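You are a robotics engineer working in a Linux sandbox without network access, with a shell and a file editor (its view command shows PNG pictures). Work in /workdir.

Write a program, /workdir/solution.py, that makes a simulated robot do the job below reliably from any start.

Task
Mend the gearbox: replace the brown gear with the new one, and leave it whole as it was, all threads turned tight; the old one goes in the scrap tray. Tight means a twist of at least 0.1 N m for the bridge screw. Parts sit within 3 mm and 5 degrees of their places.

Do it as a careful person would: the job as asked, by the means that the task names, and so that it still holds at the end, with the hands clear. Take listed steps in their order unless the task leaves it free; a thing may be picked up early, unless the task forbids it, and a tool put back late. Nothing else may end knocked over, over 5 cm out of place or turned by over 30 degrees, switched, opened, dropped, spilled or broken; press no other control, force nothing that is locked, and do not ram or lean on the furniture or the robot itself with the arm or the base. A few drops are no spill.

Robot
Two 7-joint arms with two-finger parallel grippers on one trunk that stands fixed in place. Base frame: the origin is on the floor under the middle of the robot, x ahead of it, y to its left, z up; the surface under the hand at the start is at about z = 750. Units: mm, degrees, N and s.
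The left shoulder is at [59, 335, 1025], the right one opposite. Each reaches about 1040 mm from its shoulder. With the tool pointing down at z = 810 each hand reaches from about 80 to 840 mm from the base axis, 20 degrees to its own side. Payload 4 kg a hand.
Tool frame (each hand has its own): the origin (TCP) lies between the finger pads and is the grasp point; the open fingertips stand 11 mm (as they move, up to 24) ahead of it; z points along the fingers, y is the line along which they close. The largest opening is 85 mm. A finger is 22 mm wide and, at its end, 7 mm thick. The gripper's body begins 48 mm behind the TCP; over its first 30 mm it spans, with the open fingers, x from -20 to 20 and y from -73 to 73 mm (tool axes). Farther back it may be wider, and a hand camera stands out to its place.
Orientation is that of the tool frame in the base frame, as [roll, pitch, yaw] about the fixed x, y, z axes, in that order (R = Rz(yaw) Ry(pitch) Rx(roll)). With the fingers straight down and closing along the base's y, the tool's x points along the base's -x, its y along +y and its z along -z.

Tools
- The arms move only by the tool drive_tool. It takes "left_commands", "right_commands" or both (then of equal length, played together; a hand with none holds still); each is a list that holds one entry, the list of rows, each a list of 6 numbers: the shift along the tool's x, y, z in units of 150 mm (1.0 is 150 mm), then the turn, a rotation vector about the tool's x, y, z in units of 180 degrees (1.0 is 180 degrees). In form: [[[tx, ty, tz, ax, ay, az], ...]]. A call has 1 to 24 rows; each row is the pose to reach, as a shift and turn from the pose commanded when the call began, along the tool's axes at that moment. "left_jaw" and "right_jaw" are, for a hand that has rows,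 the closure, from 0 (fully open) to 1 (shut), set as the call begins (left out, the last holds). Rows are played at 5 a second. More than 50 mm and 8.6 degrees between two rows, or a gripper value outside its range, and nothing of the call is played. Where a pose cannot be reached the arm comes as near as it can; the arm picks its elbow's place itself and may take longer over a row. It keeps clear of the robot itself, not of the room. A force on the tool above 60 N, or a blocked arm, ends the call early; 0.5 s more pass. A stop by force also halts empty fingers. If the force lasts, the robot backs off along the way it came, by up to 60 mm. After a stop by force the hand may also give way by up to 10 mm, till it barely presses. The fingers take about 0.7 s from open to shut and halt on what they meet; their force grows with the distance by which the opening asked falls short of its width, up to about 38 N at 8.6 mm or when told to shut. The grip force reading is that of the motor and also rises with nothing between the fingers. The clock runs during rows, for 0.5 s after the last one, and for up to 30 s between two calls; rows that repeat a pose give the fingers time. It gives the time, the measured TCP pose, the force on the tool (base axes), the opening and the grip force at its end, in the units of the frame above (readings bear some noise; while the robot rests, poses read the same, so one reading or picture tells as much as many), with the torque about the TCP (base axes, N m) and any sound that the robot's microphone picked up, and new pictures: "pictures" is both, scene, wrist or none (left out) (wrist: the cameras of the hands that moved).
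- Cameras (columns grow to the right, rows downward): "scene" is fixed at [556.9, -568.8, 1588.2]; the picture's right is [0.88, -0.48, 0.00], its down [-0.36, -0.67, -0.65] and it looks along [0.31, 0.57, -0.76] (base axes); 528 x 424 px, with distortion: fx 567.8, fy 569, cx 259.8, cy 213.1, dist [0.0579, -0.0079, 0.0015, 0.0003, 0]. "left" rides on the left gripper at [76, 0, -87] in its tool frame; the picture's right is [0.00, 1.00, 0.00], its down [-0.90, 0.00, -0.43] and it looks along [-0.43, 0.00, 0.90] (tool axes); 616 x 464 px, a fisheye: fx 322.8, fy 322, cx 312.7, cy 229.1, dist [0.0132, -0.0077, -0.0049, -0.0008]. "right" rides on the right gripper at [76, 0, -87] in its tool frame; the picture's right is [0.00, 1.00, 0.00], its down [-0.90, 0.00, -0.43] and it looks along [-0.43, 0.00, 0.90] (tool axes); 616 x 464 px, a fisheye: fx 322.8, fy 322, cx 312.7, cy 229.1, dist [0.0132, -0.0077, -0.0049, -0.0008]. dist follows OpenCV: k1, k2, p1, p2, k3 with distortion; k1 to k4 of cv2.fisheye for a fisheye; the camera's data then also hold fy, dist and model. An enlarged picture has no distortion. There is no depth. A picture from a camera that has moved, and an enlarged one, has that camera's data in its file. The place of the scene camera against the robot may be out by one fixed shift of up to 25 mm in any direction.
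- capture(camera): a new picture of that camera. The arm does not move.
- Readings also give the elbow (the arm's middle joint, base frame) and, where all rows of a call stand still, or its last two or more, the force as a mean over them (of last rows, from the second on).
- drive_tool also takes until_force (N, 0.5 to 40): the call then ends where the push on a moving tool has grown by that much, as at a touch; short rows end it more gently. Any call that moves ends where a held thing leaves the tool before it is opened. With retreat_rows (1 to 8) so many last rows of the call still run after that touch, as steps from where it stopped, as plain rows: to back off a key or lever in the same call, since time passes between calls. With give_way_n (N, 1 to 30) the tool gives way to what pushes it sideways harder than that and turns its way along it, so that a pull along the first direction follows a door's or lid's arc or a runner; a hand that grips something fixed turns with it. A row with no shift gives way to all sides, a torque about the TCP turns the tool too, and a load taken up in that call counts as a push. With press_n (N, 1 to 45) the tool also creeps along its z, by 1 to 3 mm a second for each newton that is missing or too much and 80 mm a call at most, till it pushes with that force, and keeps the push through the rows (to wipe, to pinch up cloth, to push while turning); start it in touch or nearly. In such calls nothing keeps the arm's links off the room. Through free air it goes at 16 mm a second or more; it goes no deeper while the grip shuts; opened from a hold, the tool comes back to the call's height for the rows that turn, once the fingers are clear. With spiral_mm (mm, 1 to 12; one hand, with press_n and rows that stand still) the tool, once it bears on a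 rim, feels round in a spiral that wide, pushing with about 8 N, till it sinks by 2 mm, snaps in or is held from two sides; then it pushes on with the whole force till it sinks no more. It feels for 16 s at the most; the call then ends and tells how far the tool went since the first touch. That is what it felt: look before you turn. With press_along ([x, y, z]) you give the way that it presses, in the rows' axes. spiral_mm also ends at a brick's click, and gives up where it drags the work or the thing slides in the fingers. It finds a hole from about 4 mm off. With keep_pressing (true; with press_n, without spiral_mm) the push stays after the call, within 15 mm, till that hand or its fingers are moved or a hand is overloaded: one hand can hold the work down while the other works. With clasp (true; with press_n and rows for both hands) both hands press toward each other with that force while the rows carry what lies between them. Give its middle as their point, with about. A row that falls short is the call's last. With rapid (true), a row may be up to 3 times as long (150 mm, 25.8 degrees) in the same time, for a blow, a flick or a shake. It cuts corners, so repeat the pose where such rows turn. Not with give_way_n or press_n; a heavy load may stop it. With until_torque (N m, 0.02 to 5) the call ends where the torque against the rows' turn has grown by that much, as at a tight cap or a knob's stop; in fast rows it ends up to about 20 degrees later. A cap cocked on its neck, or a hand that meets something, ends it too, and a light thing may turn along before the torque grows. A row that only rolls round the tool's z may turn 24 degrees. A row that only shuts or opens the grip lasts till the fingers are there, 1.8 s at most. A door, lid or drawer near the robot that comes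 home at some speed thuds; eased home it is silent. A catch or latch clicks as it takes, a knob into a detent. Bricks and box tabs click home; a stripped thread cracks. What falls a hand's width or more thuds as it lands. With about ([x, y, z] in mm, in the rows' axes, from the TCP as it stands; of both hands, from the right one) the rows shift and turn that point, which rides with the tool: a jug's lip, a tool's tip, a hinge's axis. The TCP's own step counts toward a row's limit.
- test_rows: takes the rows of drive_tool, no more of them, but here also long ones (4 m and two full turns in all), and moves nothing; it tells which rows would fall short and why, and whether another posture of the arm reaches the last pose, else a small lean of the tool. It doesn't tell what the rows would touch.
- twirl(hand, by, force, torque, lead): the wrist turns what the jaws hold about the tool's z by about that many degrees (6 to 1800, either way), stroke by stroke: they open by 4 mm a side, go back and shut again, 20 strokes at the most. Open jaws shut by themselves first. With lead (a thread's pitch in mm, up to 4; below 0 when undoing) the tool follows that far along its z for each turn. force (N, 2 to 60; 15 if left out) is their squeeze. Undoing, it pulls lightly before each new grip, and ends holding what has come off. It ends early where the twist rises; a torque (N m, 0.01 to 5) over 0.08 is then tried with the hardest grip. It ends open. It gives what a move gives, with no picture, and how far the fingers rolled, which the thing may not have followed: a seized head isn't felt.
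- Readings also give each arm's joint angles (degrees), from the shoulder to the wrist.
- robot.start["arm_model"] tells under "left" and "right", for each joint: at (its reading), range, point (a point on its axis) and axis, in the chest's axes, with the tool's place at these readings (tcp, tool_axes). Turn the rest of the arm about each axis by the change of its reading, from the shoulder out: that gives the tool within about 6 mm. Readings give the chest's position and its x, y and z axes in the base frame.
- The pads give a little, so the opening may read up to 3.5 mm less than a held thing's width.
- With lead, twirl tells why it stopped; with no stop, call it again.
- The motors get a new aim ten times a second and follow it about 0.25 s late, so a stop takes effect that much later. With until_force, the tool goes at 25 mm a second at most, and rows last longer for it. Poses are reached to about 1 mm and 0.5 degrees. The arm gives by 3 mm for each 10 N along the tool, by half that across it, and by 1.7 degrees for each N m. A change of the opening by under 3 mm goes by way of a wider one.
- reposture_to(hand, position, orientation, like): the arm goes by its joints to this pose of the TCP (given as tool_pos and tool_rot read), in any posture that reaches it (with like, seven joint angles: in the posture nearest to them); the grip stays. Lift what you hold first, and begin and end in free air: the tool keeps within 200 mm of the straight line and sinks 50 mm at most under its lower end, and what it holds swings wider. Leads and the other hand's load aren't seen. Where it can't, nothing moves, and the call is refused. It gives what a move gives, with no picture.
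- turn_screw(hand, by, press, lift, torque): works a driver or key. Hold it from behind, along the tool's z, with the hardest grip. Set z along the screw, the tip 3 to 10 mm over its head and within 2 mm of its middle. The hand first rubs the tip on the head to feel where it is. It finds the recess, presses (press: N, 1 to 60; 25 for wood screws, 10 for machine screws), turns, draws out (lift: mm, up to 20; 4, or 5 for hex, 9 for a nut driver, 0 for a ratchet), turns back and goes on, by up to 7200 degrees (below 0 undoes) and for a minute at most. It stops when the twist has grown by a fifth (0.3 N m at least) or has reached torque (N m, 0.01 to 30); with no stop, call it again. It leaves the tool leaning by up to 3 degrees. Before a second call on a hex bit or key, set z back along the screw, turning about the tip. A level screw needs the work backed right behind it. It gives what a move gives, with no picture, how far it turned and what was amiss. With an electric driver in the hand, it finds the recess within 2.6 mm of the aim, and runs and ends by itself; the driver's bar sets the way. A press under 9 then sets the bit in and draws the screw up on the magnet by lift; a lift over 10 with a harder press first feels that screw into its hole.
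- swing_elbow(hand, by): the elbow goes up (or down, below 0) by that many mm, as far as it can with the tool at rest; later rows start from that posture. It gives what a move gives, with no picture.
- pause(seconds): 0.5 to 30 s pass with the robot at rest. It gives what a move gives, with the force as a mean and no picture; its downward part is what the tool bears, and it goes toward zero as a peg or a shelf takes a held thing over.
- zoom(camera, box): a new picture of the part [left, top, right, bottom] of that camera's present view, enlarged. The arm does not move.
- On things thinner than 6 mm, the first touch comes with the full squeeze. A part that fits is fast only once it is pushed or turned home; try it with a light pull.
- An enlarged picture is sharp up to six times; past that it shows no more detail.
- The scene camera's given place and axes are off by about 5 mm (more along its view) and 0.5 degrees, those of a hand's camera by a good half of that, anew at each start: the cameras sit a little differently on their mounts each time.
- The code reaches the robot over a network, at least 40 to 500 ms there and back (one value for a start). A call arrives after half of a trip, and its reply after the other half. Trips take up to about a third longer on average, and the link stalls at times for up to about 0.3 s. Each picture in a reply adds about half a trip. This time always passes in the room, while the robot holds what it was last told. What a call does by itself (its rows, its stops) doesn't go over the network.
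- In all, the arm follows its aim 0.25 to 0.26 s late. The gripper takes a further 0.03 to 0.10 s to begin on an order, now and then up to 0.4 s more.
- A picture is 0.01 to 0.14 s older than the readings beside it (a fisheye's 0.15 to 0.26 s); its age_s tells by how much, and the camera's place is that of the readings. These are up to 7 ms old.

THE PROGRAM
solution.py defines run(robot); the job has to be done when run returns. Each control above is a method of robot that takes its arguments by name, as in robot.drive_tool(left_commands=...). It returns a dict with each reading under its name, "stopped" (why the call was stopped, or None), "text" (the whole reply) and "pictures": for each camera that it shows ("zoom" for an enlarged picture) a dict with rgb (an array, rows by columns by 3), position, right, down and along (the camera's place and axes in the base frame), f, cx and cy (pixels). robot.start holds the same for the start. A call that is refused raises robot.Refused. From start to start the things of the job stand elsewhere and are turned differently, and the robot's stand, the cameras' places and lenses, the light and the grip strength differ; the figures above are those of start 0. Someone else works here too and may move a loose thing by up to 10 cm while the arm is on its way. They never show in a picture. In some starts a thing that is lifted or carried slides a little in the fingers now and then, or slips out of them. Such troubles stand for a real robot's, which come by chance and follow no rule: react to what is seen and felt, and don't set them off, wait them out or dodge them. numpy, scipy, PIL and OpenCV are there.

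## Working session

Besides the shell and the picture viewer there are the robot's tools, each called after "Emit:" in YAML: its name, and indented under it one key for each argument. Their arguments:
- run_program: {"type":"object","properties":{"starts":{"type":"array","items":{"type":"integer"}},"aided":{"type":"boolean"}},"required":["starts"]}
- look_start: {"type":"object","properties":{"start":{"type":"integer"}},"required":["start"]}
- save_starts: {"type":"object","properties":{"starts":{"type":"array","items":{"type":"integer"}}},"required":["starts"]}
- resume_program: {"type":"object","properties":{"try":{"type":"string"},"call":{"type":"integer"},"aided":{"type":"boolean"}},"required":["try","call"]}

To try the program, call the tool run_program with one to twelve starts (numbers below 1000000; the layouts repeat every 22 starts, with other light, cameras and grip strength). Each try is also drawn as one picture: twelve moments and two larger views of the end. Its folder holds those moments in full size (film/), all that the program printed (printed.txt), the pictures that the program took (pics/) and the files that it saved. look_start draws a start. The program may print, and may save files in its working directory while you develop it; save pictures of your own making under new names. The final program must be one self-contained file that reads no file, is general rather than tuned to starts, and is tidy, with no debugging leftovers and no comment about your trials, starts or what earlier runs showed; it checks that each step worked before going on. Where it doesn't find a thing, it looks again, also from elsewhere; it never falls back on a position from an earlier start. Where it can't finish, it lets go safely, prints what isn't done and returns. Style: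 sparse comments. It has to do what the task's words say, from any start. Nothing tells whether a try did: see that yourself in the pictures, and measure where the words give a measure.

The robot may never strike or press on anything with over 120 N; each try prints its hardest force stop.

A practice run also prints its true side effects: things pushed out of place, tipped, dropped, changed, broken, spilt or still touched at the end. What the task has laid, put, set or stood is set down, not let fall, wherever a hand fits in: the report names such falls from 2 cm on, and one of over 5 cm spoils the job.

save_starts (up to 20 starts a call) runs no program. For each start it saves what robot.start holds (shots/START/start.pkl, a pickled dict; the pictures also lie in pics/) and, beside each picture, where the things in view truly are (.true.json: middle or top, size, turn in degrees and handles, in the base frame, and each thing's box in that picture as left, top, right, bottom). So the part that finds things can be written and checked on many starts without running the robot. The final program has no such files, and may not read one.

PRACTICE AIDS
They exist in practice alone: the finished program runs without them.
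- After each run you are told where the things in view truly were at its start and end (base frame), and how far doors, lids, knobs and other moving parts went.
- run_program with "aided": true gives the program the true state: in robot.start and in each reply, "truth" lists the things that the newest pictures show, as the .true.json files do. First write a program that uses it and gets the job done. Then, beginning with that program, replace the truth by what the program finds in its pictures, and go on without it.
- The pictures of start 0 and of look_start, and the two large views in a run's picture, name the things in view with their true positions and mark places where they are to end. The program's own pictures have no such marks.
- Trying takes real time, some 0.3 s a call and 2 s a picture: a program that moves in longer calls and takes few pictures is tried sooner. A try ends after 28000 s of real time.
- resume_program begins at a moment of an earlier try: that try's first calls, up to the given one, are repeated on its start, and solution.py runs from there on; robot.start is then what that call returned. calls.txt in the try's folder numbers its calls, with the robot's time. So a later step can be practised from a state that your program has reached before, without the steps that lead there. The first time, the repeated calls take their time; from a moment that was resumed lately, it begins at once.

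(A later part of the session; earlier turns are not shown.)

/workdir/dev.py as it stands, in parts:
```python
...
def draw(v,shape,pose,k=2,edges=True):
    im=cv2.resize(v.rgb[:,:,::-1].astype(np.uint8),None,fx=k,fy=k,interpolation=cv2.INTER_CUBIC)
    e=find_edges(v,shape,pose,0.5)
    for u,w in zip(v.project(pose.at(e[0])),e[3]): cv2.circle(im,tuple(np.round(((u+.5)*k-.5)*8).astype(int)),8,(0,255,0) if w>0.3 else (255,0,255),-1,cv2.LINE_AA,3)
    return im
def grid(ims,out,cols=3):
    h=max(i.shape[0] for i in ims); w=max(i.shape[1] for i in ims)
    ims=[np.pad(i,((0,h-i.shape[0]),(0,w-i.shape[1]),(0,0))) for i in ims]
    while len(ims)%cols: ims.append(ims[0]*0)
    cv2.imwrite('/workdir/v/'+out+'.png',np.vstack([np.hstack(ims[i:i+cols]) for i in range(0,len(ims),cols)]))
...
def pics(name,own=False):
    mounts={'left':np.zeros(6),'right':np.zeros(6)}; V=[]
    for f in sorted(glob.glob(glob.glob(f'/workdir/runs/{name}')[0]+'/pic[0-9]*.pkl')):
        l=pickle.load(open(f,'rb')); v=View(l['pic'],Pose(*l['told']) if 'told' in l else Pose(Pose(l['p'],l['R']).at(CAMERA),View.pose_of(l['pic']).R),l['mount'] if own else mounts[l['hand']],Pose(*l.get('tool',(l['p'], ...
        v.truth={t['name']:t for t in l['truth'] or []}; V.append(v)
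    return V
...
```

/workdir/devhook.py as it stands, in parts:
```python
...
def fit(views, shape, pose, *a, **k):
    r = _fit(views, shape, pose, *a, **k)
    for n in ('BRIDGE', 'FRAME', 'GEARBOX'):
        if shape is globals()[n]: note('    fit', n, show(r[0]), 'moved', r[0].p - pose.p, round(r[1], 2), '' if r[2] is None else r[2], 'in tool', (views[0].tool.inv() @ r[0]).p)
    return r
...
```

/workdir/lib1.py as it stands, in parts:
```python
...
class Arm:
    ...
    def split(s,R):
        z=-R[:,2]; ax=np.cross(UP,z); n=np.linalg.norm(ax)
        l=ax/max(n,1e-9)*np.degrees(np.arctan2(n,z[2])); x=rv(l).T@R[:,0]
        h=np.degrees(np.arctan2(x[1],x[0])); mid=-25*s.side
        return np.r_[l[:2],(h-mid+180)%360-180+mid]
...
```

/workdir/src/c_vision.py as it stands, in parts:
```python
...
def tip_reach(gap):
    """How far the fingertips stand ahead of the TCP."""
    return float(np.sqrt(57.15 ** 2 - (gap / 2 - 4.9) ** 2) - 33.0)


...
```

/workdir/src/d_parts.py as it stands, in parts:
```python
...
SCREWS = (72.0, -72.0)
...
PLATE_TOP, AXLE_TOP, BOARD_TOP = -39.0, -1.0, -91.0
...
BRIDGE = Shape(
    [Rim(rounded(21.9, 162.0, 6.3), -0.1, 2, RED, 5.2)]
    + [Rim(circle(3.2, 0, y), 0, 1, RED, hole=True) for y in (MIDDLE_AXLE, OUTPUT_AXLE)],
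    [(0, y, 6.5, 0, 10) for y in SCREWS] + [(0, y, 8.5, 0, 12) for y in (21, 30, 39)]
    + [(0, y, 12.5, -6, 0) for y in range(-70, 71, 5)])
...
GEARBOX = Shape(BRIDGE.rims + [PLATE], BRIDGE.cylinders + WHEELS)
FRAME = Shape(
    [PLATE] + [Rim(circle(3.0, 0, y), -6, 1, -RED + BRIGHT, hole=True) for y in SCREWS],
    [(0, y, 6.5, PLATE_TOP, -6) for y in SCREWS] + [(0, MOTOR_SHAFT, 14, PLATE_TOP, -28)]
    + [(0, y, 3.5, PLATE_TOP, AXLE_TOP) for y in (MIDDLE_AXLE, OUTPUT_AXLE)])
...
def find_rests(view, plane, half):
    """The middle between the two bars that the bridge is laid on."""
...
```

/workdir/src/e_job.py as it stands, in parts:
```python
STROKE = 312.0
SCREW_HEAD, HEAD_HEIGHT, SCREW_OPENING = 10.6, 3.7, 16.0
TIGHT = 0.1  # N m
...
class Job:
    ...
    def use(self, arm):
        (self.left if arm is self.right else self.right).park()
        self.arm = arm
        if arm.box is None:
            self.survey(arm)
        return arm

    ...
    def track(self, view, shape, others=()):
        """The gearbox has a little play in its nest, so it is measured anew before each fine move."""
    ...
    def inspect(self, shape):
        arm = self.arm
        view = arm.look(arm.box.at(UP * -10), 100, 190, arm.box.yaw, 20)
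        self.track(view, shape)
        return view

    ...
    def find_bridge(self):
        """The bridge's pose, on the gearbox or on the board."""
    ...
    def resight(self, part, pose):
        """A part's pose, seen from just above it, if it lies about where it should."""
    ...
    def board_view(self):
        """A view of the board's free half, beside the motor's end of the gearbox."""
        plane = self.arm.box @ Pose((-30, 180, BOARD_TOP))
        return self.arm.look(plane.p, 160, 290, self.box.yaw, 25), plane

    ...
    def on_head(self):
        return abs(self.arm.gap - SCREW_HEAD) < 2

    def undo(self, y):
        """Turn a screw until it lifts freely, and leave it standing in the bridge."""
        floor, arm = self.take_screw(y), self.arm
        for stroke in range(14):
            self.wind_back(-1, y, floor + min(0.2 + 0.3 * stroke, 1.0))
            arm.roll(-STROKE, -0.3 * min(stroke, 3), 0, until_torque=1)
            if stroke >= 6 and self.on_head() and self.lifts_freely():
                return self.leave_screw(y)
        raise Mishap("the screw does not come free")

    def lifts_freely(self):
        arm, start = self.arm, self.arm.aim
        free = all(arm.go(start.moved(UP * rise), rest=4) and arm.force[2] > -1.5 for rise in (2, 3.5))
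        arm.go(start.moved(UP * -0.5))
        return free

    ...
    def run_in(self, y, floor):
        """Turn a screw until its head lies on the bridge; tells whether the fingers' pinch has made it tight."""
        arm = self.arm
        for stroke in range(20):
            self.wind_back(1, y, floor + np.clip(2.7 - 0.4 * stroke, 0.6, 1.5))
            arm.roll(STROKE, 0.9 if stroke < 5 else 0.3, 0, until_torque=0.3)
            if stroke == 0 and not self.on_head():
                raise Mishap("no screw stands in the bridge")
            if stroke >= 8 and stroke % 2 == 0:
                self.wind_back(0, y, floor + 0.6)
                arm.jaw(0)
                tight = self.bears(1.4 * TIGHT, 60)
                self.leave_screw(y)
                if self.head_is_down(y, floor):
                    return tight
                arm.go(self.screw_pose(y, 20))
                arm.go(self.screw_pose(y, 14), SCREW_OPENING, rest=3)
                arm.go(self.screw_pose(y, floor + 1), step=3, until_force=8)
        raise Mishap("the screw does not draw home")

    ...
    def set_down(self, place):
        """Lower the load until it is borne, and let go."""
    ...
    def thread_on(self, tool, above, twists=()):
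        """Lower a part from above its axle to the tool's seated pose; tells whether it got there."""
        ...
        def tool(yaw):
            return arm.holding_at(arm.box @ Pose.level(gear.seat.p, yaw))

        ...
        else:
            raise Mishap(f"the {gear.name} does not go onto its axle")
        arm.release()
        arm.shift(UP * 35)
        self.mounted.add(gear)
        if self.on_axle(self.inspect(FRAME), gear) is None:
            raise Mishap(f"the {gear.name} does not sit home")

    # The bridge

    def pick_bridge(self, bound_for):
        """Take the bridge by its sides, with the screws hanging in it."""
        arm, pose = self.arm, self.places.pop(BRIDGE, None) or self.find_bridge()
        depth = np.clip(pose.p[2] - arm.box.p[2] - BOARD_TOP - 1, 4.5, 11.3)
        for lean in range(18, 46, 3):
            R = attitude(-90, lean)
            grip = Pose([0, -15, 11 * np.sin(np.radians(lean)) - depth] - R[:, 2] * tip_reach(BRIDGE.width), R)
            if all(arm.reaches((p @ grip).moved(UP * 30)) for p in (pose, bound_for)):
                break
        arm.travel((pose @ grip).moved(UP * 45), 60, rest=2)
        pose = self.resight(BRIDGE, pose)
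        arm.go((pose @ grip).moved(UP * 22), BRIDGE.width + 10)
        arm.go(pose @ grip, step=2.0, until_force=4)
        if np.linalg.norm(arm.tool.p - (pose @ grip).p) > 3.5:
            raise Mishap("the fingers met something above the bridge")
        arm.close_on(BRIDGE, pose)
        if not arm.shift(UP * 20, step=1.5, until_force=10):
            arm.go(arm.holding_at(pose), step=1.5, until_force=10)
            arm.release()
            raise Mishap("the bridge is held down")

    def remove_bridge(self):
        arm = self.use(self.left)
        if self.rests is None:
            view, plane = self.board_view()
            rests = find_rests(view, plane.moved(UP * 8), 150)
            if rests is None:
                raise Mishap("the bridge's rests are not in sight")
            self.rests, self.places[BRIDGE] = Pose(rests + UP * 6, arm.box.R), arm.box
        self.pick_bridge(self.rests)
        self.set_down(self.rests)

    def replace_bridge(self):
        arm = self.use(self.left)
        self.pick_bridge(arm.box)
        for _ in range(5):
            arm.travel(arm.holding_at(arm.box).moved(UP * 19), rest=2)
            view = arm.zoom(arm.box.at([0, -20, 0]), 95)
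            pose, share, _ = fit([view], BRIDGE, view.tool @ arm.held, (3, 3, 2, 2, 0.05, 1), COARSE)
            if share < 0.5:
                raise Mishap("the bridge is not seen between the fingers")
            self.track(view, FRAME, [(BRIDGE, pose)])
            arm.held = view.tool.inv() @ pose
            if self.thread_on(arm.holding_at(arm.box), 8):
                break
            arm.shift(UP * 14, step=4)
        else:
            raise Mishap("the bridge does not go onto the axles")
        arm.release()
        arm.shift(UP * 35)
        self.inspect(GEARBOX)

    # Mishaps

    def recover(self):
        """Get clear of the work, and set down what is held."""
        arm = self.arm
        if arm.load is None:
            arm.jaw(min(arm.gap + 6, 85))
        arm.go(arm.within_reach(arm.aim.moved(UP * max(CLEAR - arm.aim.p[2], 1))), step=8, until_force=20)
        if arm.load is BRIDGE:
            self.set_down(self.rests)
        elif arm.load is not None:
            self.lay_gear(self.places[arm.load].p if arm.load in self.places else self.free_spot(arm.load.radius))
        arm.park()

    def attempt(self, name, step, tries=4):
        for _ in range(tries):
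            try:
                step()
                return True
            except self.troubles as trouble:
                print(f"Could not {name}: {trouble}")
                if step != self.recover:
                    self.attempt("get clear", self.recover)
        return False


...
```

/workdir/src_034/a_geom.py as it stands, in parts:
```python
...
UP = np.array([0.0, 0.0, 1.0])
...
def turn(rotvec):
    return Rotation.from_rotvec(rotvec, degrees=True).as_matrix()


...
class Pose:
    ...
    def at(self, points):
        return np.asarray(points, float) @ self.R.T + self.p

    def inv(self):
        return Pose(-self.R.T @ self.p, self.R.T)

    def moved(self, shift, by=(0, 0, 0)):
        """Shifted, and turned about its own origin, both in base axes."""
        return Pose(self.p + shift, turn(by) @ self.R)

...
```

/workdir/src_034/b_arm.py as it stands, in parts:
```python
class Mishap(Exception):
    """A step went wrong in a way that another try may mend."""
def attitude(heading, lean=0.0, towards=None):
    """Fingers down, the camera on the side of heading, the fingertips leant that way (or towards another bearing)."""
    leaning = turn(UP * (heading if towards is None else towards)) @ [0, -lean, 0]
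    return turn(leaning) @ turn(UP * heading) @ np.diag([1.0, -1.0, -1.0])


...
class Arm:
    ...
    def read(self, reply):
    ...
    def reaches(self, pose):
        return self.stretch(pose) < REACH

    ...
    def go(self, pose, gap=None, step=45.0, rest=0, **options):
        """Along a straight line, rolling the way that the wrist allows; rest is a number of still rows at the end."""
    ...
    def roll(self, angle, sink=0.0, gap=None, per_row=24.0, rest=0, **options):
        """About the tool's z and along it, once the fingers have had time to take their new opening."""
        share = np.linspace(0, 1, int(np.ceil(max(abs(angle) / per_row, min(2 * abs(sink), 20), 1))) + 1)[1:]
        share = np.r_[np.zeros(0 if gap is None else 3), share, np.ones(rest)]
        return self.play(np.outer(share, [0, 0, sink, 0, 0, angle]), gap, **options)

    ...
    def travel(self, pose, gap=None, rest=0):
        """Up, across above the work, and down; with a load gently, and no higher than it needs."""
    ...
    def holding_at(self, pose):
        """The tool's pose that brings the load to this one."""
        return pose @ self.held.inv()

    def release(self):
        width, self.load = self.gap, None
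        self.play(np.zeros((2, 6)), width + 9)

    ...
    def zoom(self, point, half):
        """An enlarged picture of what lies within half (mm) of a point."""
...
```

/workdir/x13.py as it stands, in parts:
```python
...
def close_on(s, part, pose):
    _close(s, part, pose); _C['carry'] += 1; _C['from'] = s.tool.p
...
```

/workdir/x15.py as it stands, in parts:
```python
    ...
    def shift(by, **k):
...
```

```bash
cd /workdir && for d in runs/041_*; do echo $d; grep -E "LIFT|TRUTH|got|MISHAP" $d/log.txt | sed -E "s/ +/ /g; s/held.*//; s/\.0,/,/g; s/\.0\]/]/g; s/'//g" | cut -c1-180; done
```

```text
runs/041_start114
LIFT 4 [-0.1 0. -0.8] [-0.01 -0.04 -0.02] 22.2 
TRUTH up [(red beari, [597, -72, 856], -90.0), (bridge sc, [596, -1, 850], -63.0), (bridge sc, [596, -145, 850], -170.0), (gearbox f, [596, -73, 803], -90.0)]
LIFT 12 [ 0.8 0.7 -5.6] [ 0.3 -0.05 0.02] 22.2 
TRUTH up [(red beari, [597, -73, 864], -90.0), (bridge sc, [596, -1, 862], -63.0), (bridge sc, [596, -144, 851], -170.0), (gearbox f, [596, -72, 803], -90.0)]
LIFT 16 [-1. 1.5 -4.8] [ 0.25 0.01 -0.01] 22.2 
TRUTH up [(red beari, [597, -73, 868], -90.0), (bridge sc, [596, -1, 870], -63.0), (bridge sc, [596, -143, 853], -170.0), (gearbox f, [596, -72, 804], -90.0)]
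LIFT 20 [ 0.3 2.6 -5.5] [ 0.37 0.02 -0.09] 22.2 
TRUTH up [(red beari, [597, -73, 873], -90.0), (bridge sc, [597, -1, 877], -63.0), (bridge sc, [596, -142, 854], -170.0), (gearbox f, [596, -72, 805], -90.0)]
got the bridge is 
TRUTH down [(red beari, [596, -73, 852], -90.0), (bridge sc, [596, -1, 850], -58.0), (bridge sc, [596, -145, 850], -170.0), (gearbox f, [596, -73, 803], -90.0)]
runs/041_start123
LIFT 4 [-1.2 0.1 -0.4] [ 0.02 0. -0.02] 21.9 
TRUTH up [(red beari, [646, -121, 857], -90.0), (bridge sc, [646, -50, 850], -147.0), (bridge sc, [645, -193, 850], -153.0), (gearbox f, [646, -122, 803], -90.0)]
LIFT 12 [-1. 0. -3.6] [-0.28 0.01 -0.02] 21.9 
TRUTH up [(red beari, [646, -122, 862], -90.0), (bridge sc, [646, -50, 850], -147.0), (bridge sc, [646, -194, 859], -153.0), (gearbox f, [646, -122, 803], -90.0)]
LIFT 16 [-0.8 1.4 -2.9] [-0.28 -0.01 0.05] 21.9 
TRUTH up [(red beari, [646, -121, 865], -90.0), (bridge sc, [646, -50, 850], -147.0), (bridge sc, [646, -194, 865], -153.0), (gearbox f, [646, -122, 803], -90.0)]
LIFT 20 [-0.2 0. -4. ] [-0.31 0.01 -0.03] 21.9 
TRUTH up [(red beari, [646, -120, 869], -90.0), (bridge sc, [646, -50, 850], -147.0), (bridge sc, [645, -193, 873], -153.0), (gearbox f, [646, -122, 803], -90.0)]
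got the bridge is 
TRUTH down [(red beari, [646, -122, 852], -90.0), (bridge sc, [646, -50, 850], -147.0), (bridge sc, [646, -194, 850], -155.0), (gearbox f, [646, -122, 803], -90.0)]
runs/041_start127
LIFT 4 [ 0. 0.2 -0.3] [ 0. 0.01 -0.03] 22.0 
TRUTH up [(red beari, [696, -123, 855], -90.0), (bridge sc, [696, -51, 850], -63.0), (bridge sc, [696, -195, 850], -151.0), (gearbox f, [696, -123, 803], -90.0)]
LIFT 12 [ 1.4 2. -5.9] [0.38 0.04 0.06] 22.0 
TRUTH up [(red beari, [695, -122, 861], -90.0), (bridge sc, [696, -50, 855], -63.0), (bridge sc, [696, -193, 853], -151.0), (gearbox f, [696, -122, 804], -90.0)]
LIFT 16 [ 0.5 3. -7.2] [ 0.41 -0.02 0. ] 22.0 
TRUTH up [(red beari, [696, -122, 865], -90.0), (bridge sc, [696, -50, 862], -63.0), (bridge sc, [696, -192, 854], -151.0), (gearbox f, [696, -122, 805], -90.0)]
LIFT 20 [-0.3 2.7 -6.4] [ 0.4 0. -0.03] 22.0 
TRUTH up [(red beari, [696, -122, 869], -90.0), (bridge sc, [696, -50, 869], -63.0), (bridge sc, [696, -192, 855], -151.0), (gearbox f, [696, -122, 805], -90.0)]
got the bridge is 
TRUTH down [(red beari, [696, -123, 852], -90.0), (bridge sc, [696, -51, 850], -63.0), (bridge sc, [696, -195, 850], -151.0), (gearbox f, [696, -123, 803], -90.0)]
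runs/041_start8
 #51 153.8 l n12 [645.7 100.2 873.1] e [ 0.03 0.11 -0.01] [ 0.2 0.1 -0.1] F [0.5 0. 1.7] T [-0.01 0.03 -0.01] gap 15.6 0.0 q [22 52 2 56 -2 72 5] {until_force: 3} ["stopped in row 
LIFT 4 [-0.5 0.3 -0.5] [ 0. 0.01 -0.02] 21.8 
TRUTH up [(red beari, [646, 28, 856], -90.0), (bridge sc, [646, 100, 850], -150.0), (bridge sc, [646, -43, 850], -71.0), (gearbox f, [646, 28, 803], -90.0)]
LIFT 12 [-0.9 -0.8 -1.9] [-0.11 -0.02 0.03] 21.8 
TRUTH up [(red beari, [646, 29, 863], -90.0), (bridge sc, [646, 100, 850], -150.0), (bridge sc, [647, -43, 861], -71.0), (gearbox f, [646, 28, 803], -90.0)]
LIFT 16 [-0.3 -0.3 -1.6] [-0.13 0.03 0.02] 21.8 
TRUTH up [(red beari, [646, 30, 866], -90.0), (bridge sc, [646, 100, 850], -150.0), (bridge sc, [646, -43, 867], -71.0), (gearbox f, [646, 28, 803], -90.0)]
LIFT 20 [ 0.4 0.8 -2.2] [-0.13 0. -0.01] 21.8 
TRUTH up [(red beari, [646, 30, 869], -90.0), (bridge sc, [646, 100, 850], -150.0), (bridge sc, [646, -42, 873], -71.0), (gearbox f, [646, 28, 803], -90.0)]
got the bridge is 
TRUTH down [(red beari, [646, 29, 852], -90.0), (bridge sc, [646, 100, 850], -150.0), (bridge sc, [646, -44, 850], -72.0), (gearbox f, [646, 28, 803], -90.0)]
```

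```bash
cd /workdir && cat > /tmp/q3.py <<'P'
exec(open('/workdir/dev.py').read())
import re
COARSE=(6, 5, 4, 3, 2, 1.5, 1, 0.7, 0.5, 0.4)
ims=[]
for run in ('041_start8','041_start114','041_start123','041_start127'):
    V=pics(run,True)[-4:]
    L=[l for l in open(f'/workdir/runs/{run}/log.txt') if l.startswith('LIFT')]
    for v,l in zip(V,L):
        m=re.search(r'held (\[.*?\]) (\[.*?\])',l); held=Pose(eval(m.group(1)),turn(eval(m.group(2))))
        e=v.tool@held
        p,s,_=fit([v],BRIDGE,e,(3, 3, 2, 2, 0.05, 1),COARSE)
        print(run,l.split()[1],round(s,2),'tilt',round((e.inv()@p).tilt,1),(p.p-e.p))
    ims.append(cv2.resize(draw(v,BRIDGE,p,1),(450,450)))
grid(ims,'held',4)
P
python /tmp/q3.py; grep -h "fit BRIDGE" runs/035_*/log.txt | awk '/in tool/' | sed -E 's/.*tilt \[ *([^]]*)\].*moved \[[^]]*\] ([0-9.]+).*/\1 \2/' | awk '$1!="0."&&$1!="-0."' | sort -k3 | head -12
```

```text
041_start8 4 0.91 tilt 0.6 [ 0.07 -0.13  0.73]
041_start8 12 0.88 tilt 3.1 [ 0.17  0.11 -0.42]
041_start8 16 0.85 tilt 6.1 [ 0.15  0.29 -1.31]
041_start8 20 0.84 tilt 8.2 [ 0.13  0.49 -1.86]
041_start114 4 0.9 tilt 0.4 [ 0.83 -0.1   0.39]
041_start114 12 0.88 tilt 3.9 [ 0.92 -0.34  1.06]
041_start114 16 0.86 tilt 6.5 [ 0.84 -0.57  1.82]
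041_start114 20 0.77 tilt 7.4 [ 0.86 -0.69  1.93]
041_start123 4 0.9 tilt 0.7 [ 0.2  -0.78  1.11]
041_start123 12 0.9 tilt 2.0 [ 0.22 -0.58  0.52]
041_start123 16 0.87 tilt 4.7 [ 0.22 -0.37 -0.53]
041_start123 20 0.87 tilt 7.5 [ 0.26 -0.14 -1.35]
041_start127 4 0.91 tilt 0.5 [0.37 0.27 0.52]
041_start127 12 0.87 tilt 0.4 [0.38 0.29 0.42]
041_start127 16 0.86 tilt 2.4 [0.41 0.17 0.65]
041_start127 20 0.85 tilt 4.7 [0.42 0.09 0.88]
-0.15  0.04 0.72
0.31 -0.03 0.81
0.62 -0.15 0.82
0.18 -0.02 0.84
-0.06  0.11 0.85
0.35 0.05 0.85
0.42 -0.07 0.85
0.45 -0.01 0.85
-0.02  0.11 0.86
0.52 -0.02 0.87
0.53 0.08 0.88
-0.07  0.03 0.89
```

View /workdir/v/held.png

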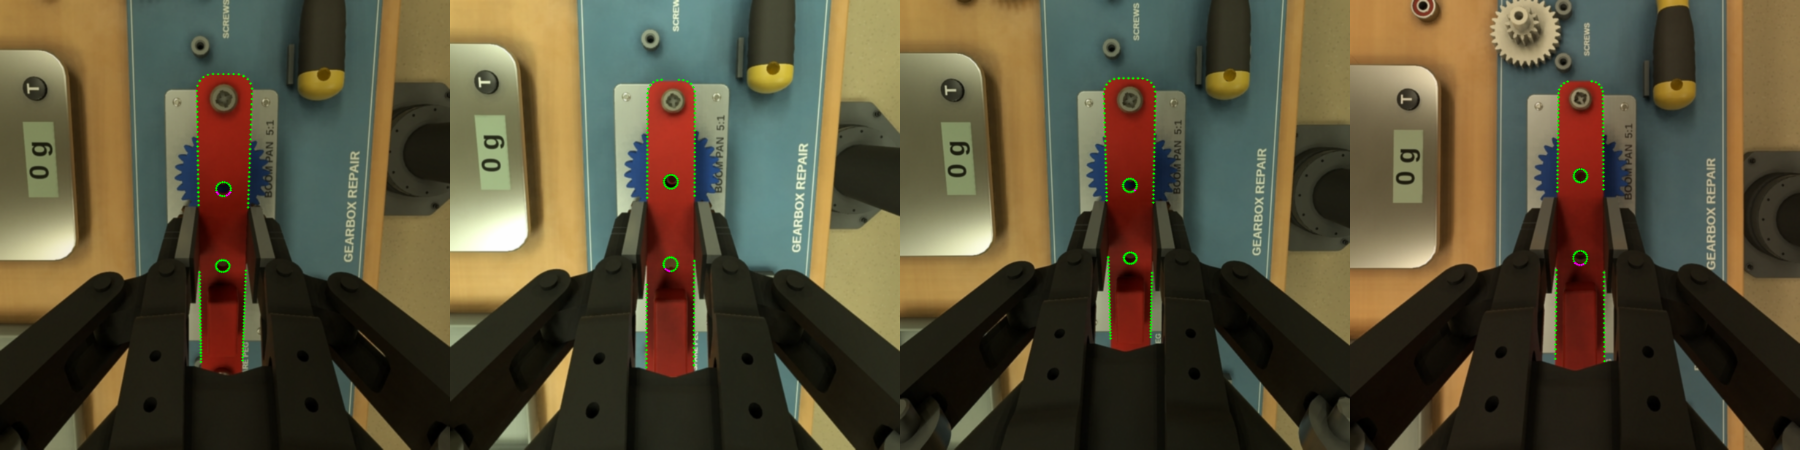

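```bash
cd /workdir && python - <<'P'
f='src/e_job.py'; s=open(f).read()
def rep(a,b):
    global s
    assert s.count(a)==1,(s.count(a),a); s=s.replace(a,b)
old=s[s.index('    # The bridge\n'):s.index('    # Mishaps')]
new='''    # The bridge

    def on_posts(self, pose):
        return np.linalg.norm(pose.p - self.arm.box.p) < 2.5 and pose.tilt < 1.5

    def bridge_in_hand(self):
        """A view of the gearbox past the held bridge, and the bridge's pose if it is seen."""
        view = self.arm.zoom(self.arm.box.at([0, -20, 0]), 95)
        pose, share, _ = fit([view], BRIDGE, view.tool @ self.arm.held, (3, 3, 2, 2, 0.05, 1), COARSE)
        return view, pose if share > 0.5 else None

    def pick_bridge(self, pose, bound_for):
        """Take the bridge by its sides, with the screws hanging in it."""
        arm = self.arm
        depth = np.clip(pose.p[2] - arm.box.p[2] - BOARD_TOP - 1, 4.5, 11.3)
        for lean in range(18, 46, 3):
            R = attitude(-90, lean)
            grip = Pose([0, -15, 11 * np.sin(np.radians(lean)) - depth] - R[:, 2] * tip_reach(BRIDGE.width), R)
            if all(arm.reaches((p @ grip).moved(UP * 30)) for p in (pose, bound_for)):
                break
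        arm.travel((pose @ grip).moved(UP * 45), 60, rest=2)
        pose = self.resight(BRIDGE, pose)
        arm.go((pose @ grip).moved(UP * 22), BRIDGE.width + 10)
        arm.go(pose @ grip, step=2.0, until_force=4)
        if np.linalg.norm(arm.tool.p - (pose @ grip).p) > 3.5:
            raise Mishap("the fingers met something above the bridge")
        arm.close_on(BRIDGE, pose)
        free = arm.shift(UP * 20, step=1.5, rest=2, until_force=10)
        if free and self.on_posts(pose):
            seen = self.bridge_in_hand()[1]
            free = seen is not None and seen.tilt < 2.5  # a screw that still holds tips the bridge in the fingers
        if not free:
            arm.go(arm.holding_at(pose), step=1.5, until_force=10)
            arm.release()
            raise Mishap("the bridge is held down")

    def remove_bridge(self):
        arm = self.use(self.left)
        if self.rests is None:
            view, plane = self.board_view()
            rests = find_rests(view, plane.moved(UP * 8), 150)
            if rests is None:
                raise Mishap("the bridge's rests are not in sight")
            self.rests, pose = Pose(rests + UP * 6, arm.box.R), arm.box
        else:
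            pose = self.find_bridge()
            if self.on_posts(pose):
                for y in SCREWS:
                    self.undo(y, THREAD_STROKES - 1)
                self.use(arm)
        self.pick_bridge(pose, self.rests)
        self.set_down(self.rests)

    def seat_bridge(self):
        arm = self.arm
        for _ in range(5):
            arm.travel(arm.holding_at(arm.box).moved(UP * 19), rest=2)
            view, pose = self.bridge_in_hand()
            if pose is None:
                raise Mishap("the bridge is not seen between the fingers")
            self.track(view, FRAME, [(BRIDGE, pose)])
            arm.held = view.tool.inv() @ pose
            if self.thread_on(arm.holding_at(arm.box), 8):
                arm.release()
                return arm.shift(UP * 35)
            arm.shift(UP * 14, step=4)
        raise Mishap("the bridge does not go onto the axles")

    def replace_bridge(self):
        arm = self.use(self.left)
        pose = self.places.pop(BRIDGE, None) or self.find_bridge()
        if not self.on_posts(pose):
            self.pick_bridge(pose, arm.box)
            self.seat_bridge()
        self.inspect(GEARBOX)

'''
s=s.replace(old,new)
rep('STROKE = 312.0\n','STROKE, THREAD_STROKES = 312.0, 7  # a roll of the wrist, and how many of them a screw\'s thread takes\n')
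rep('''    def undo(self, y):''','''    def undo(self, y, strokes_made=0):''')
rep('''        for stroke in range(14):''','''        for stroke in range(strokes_made, 2 * THREAD_STROKES):''')
rep('''if stroke >= 6 and self.on_head()''','''if stroke >= THREAD_STROKES - 1 and self.on_head()''')
rep('''        arm.go(start.moved(UP * -0.5))
''','''        arm.go(start.moved(UP * 0.3), step=1)
''')
rep('''        for stroke in range(20):''','''        for stroke in range(3 * THREAD_STROKES):''')
rep('''if stroke >= 8 and stroke % 2 == 0:''','''if stroke > THREAD_STROKES and stroke % 2 == 0:''')
open(f,'w').write(s)
P
cat > x16.py <<'P'
import os, re
_N = int(re.findall(r'start(\d+)', os.getcwd() + ' start0')[0])
_Y = {8: [1], 114: [0], 123: [1], 127: [0]}[_N]
_lf = Job.lifts_freely; _K = [0]
def lf(job):
    free = _lf(job)
    if free:
        if _K[0] in _Y: job.arm.roll(120, 0.9)
        _K[0] += 1
    return free
Job.lifts_freely = lf
_st = Job.steps
Job.steps = lambda job: [_st(job)[i] for i in (0, 1, 2, 3, 8)]
P
./build.sh devhook.py x16.py
```

```text
(no output)
```

Emit:
run_program:
  starts: [8,114,123,127]
  aided: true

```text
start 8: the program ran to its end; ended at 408 s after 162 calls; force stops 0; side effects: none; picture: runs/042_start8/film.png
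truly, at the start (base frame, mm): new gear middle [706.0, -166.0, 773.0], turned 171.0 degrees; blue output gear middle [646.0, -6.0, 832.0], turned 3.0 degrees; red bearing bridge middle [646.0, 28.0, 852.0], turned -90.0 degrees; bridge screw middle [646.0, 100.0, 844.0], turned -90.0 degrees; bridge screw middle [646.0, -44.0, 844.0], turned -90.0 degrees; brown gear middle [646.0, 32.0, 827.0], turned 84.0 degrees; drive scrap top [640.0, 292.0, 762.0], turned -90.0 degrees; yellow cross screwdriver middle [572.0, -160.0, 773.0], turned -90.0 degrees; gearbox frame middle [646.0, 28.0, 803.0], turned -90.0 degrees; repair board middle [620.0, 30.0, 759.0], turned -90.0 degrees; ball bearing middle [785.0, -150.0, 753.0], turned -90.0 degrees; green idler wheel middle [800.0, -210.0, 756.0], turned -90.0 degrees; scrap tray middle [640.0, 292.0, 770.0], turned -90.0 degrees; parts scale tare button middle [789.0, -65.0, 769.0], slid to -0.0 (shut 0.0, open 2.0)
truly, at the end (base frame, mm): new gear middle [706.0, -166.0, 773.0], turned 171.0 degrees; blue output gear middle [646.0, -6.0, 832.0], turned 3.0 degrees; red bearing bridge middle [646.0, 28.0, 852.0], turned -90.0 degrees; bridge screw middle [646.0, 100.0, 850.0], turned 126.0 degrees; bridge screw middle [646.0, -44.0, 850.0], turned -54.0 degrees; brown gear middle [646.0, 32.0, 827.0], turned 84.0 degrees; drive scrap top [640.0, 292.0, 762.0], turned -90.0 degrees; scrap tray middle [640.0, 292.0, 770.0], turned -90.0 degrees; yellow cross screwdriver middle [572.0, -160.0, 773.0], turned -90.0 degrees; thumb nut middle [800.0, 410.0, 764.0], turned -63.0 degrees; clamp plate middle [800.0, 410.0, 762.0], turned -63.0 degrees
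truly, parts that move: parts scale tare button slides from 0 (shut) to 2 (open) mm: -0 at the start, -0 to -0 on the way, -0 at the end; tight bore of the green idler wheel slides from 0 (shut) to 5 (open) mm: 0 at the start, 0 to 0 on the way, 0 at the end
0: 27s; 1: 104s; 2: 118s; Could not lay the bridge aside: the bridge is held down
3: 100s; 8: 29s; The gearbox is mended.

start 114: the program ran to its end; ended at 448 s after 168 calls; force stops 0; side effects: none; picture: runs/042_start114/film.png
truly, at the start (base frame, mm): new gear middle [663.0, -268.0, 773.0], turned -57.0 degrees; blue output gear middle [596.0, -106.0, 832.0], turned 3.0 degrees; red bearing bridge middle [596.0, -72.0, 852.0], turned -90.0 degrees; bridge screw middle [596.0, 0.0, 844.0], turned -90.0 degrees; bridge screw middle [596.0, -144.0, 844.0], turned -90.0 degrees; brown gear middle [596.0, -68.0, 827.0], turned 84.0 degrees; drive scrap top [590.0, 192.0, 762.0], turned -90.0 degrees; yellow cross screwdriver middle [522.0, -260.0, 773.0], turned -90.0 degrees; gearbox frame middle [596.0, -72.0, 803.0], turned -90.0 degrees; repair board middle [570.0, -70.0, 759.0], turned -90.0 degrees; scrap tray middle [590.0, 192.0, 770.0], turned -90.0 degrees; parts scale tare button middle [739.0, -165.0, 769.0], slid to -0.0 (shut 0.0, open 2.0)
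truly, at the end (base frame, mm): new gear middle [663.0, -268.0, 773.0], turned -57.0 degrees; blue output gear middle [595.0, -106.0, 832.0], turned 3.0 degrees; red bearing bridge middle [596.0, -72.0, 852.0], turned -90.0 degrees; bridge screw middle [596.0, 0.0, 850.0], turned 26.0 degrees; bridge screw middle [596.0, -144.0, 850.0], turned 61.0 degrees; brown gear middle [596.0, -68.0, 827.0], turned 83.0 degrees; drive scrap top [590.0, 192.0, 762.0], turned -90.0 degrees; yellow cross screwdriver middle [522.0, -260.0, 773.0], turned -90.0 degrees; scrap tray middle [590.0, 192.0, 770.0], turned -90.0 degrees; thumb nut middle [750.0, 310.0, 764.0], turned -63.0 degrees; short printed finger link middle [775.0, 455.0, 754.0], turned -114.0 degrees; tight bore of the green idler wheel middle [750.0, -310.0, 758.0], slid to 0.0 (shut 0.0, open 5.0); green idler wheel middle [750.0, -310.0, 756.0], turned -90.0 degrees; clamp plate middle [750.0, 310.0, 762.0], turned -63.0 degrees; ball bearing middle [735.0, -250.0, 753.0], turned -90.0 degrees; long printed finger link middle [815.0, 485.0, 754.0], turned -38.0 degrees
truly, parts that move: parts scale tare button slides from 0 (shut) to 2 (open) mm: -0 at the start, -0 to -0 on the way, -0 at the end; tight bore of the green idler wheel slides from 0 (shut) to 5 (open) mm: 0 at the start, 0 to 0 on the way, 0 at the end
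0: 28s; 1: 119s; 2: 126s; Could not lay the bridge aside: the bridge is held down
3: 108s; 8: 32s; The gearbox is mended.

start 123: the program ran to its end; ended at 513 s after 208 calls; force stops 0; side effects: none; picture: runs/042_start123/film.png
truly, at the start (base frame, mm): new gear middle [749.0, -319.0, 769.0], turned -136.0 degrees; blue output gear middle [646.0, -156.0, 832.0], turned 3.0 degrees; red bearing bridge middle [646.0, -122.0, 852.0], turned -90.0 degrees; bridge screw middle [646.0, -50.0, 844.0], turned -90.0 degrees; bridge screw middle [646.0, -194.0, 844.0], turned -90.0 degrees; brown gear middle [646.0, -118.0, 827.0], turned 84.0 degrees; drive scrap top [640.0, 142.0, 762.0], turned -90.0 degrees; yellow cross screwdriver middle [572.0, -310.0, 773.0], turned -90.0 degrees; gearbox frame middle [646.0, -122.0, 803.0], turned -90.0 degrees; scrap tray middle [640.0, 142.0, 770.0], turned -90.0 degrees; repair board middle [620.0, -120.0, 759.0], turned -90.0 degrees; parts scale tare button middle [789.0, -215.0, 769.0], slid to -0.0 (shut 0.0, open 2.0); ball bearing middle [785.0, -300.0, 753.0], turned -90.0 degrees
truly, at the end (base frame, mm): new gear middle [749.0, -319.0, 769.0], turned -136.0 degrees; blue output gear middle [645.0, -156.0, 832.0], turned 3.0 degrees; red bearing bridge middle [646.0, -122.0, 852.0], turned -90.0 degrees; bridge screw middle [646.0, -50.0, 850.0], turned 93.0 degrees; bridge screw middle [646.0, -194.0, 850.0], turned -97.0 degrees; brown gear middle [645.0, -118.0, 827.0], turned 84.0 degrees; drive scrap top [640.0, 142.0, 762.0], turned -90.0 degrees; yellow cross screwdriver middle [572.0, -310.0, 773.0], turned -90.0 degrees; tight bore of the green idler wheel middle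 [800.0, -360.0, 758.0], slid to 0.0 (shut 0.0, open 5.0); green idler wheel middle [800.0, -360.0, 756.0], turned -90.0 degrees; scrap tray middle [640.0, 142.0, 770.0], turned -90.0 degrees; ball bearing middle [785.0, -300.0, 753.0], turned -90.0 degrees; gearbox frame middle [646.0, -122.0, 803.0], turned -90.0 degrees; repair board middle [620.0, -120.0, 759.0], turned -90.0 degrees; short printed finger link middle [825.0, 405.0, 754.0], turned -114.0 degrees; thumb nut middle [800.0, 260.0, 764.0], turned -63.0 degrees
truly, parts that move: parts scale tare button slides from 0 (shut) to 2 (open) mm: -0 at the start, -0 to -0 on the way, -0 at the end; tight bore of the green idler wheel slides from 0 (shut) to 5 (open) mm: 0 at the start, 0 to 0 on the way, 0 at the end
0: 27s; 1: 101s; 2: 105s; Could not lay the bridge aside: the bridge is held down
Could not lay the bridge aside: the fingers met something above the bridge
3: 104s; 8: 29s; The gearbox is mended.

start 127: the program ran to its end; ended at 467 s after 163 calls; force stops 0; side effects: none; picture: runs/042_start127/film.png
truly, at the start (base frame, mm): new gear middle [744.0, -274.0, 773.0], turned 32.0 degrees; blue output gear middle [696.0, -156.0, 832.0], turned 3.0 degrees; red bearing bridge middle [696.0, -122.0, 852.0], turned -90.0 degrees; bridge screw middle [696.0, -50.0, 844.0], turned -90.0 degrees; bridge screw middle [696.0, -194.0, 844.0], turned -90.0 degrees; brown gear middle [696.0, -118.0, 827.0], turned 84.0 degrees; drive scrap top [690.0, 142.0, 762.0], turned -90.0 degrees; yellow cross screwdriver middle [622.0, -310.0, 773.0], turned -90.0 degrees; gearbox frame middle [696.0, -122.0, 803.0], turned -90.0 degrees; repair board middle [670.0, -120.0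, 759.0], turned -90.0 degrees; scrap tray middle [690.0, 142.0, 770.0], turned -90.0 degrees; parts scale tare button middle [839.0, -215.0, 769.0], slid to -0.0 (shut 0.0, open 2.0)
truly, at the end (base frame, mm): new gear middle [744.0, -274.0, 773.0], turned 32.0 degrees; blue output gear middle [696.0, -156.0, 832.0], turned 3.0 degrees; red bearing bridge middle [696.0, -122.0, 852.0], turned -90.0 degrees; bridge screw middle [696.0, -51.0, 850.0], turned -89.0 degrees; bridge screw middle [696.0, -195.0, 850.0], turned 125.0 degrees; brown gear middle [696.0, -118.0, 827.0], turned 84.0 degrees; drive scrap top [690.0, 142.0, 762.0], turned -90.0 degrees; yellow cross screwdriver middle [622.0, -310.0, 773.0], turned -90.0 degrees; scrap tray middle [690.0, 142.0, 770.0], turned -90.0 degrees
truly, parts that move: parts scale tare button slides from 0 (shut) to 2 (open) mm: -0 at the start, -0 to -0 on the way, -0 at the end; tight bore of the green idler wheel slides from 0 (shut) to 5 (open) mm: 0 at the start, 0 to 0 on the way, 0 at the end
0: 29s; 1: 110s; 2: 114s; Could not lay the bridge aside: the bridge is held down
3: 131s; 8: 29s; The gearbox is mended.
```

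```bash
cd /workdir; ls; ls src; wc -l src/*; cat build.sh; ls runs | tail -20
```

```text
build.sh
dev.py
devhook.py
exp.py
geo.py
lib0.py
lib1.py
mont.py
part.sh
pics
res8.py
runs
shots
solution.py
src
src_014
src_027
src_034
src_driver
start0
t1.py
t2.py
t3.py
t4.py
t5.py
t6.py
t7.py
t8.py
t9.py
tight.py
tools_ls.py
v
x1.py
x10.py
x11.py
x12.py
x13.py
x14.py
x15.py
x16.py
x2.py
x3.py
x4.py
x5.py
x6.py
x7.py
x8.py
x9.py
a_geom.py
b_arm.py
c_vision.py
d_parts.py
e_job.py
   69 src/a_geom.py
  200 src/b_arm.py
  210 src/c_vision.py
  159 src/d_parts.py
  520 src/e_job.py
 1158 total
#!/bin/bash
# build.sh [extra files]: the sources, then the extras
cd /workdir
python - "$@" <<'P'
import sys,glob
s='\n\n'.join(open(f).read() for f in sorted(glob.glob('src/*.py')))
for f in sys.argv[1:]: s+='\n\n'+open(f).read()
open('solution.py','w').write(s)
P
python -c "import ast;ast.parse(open('/workdir/solution.py').read())"
037_start13
037_start2
037_start3
037_start4
037_start5
037_start6
037_start7
037_start8
037_start9
038_start8
039_start8
040_start8
041_start114
041_start123
041_start127
041_start8
042_start114
042_start123
042_start127
042_start8
```

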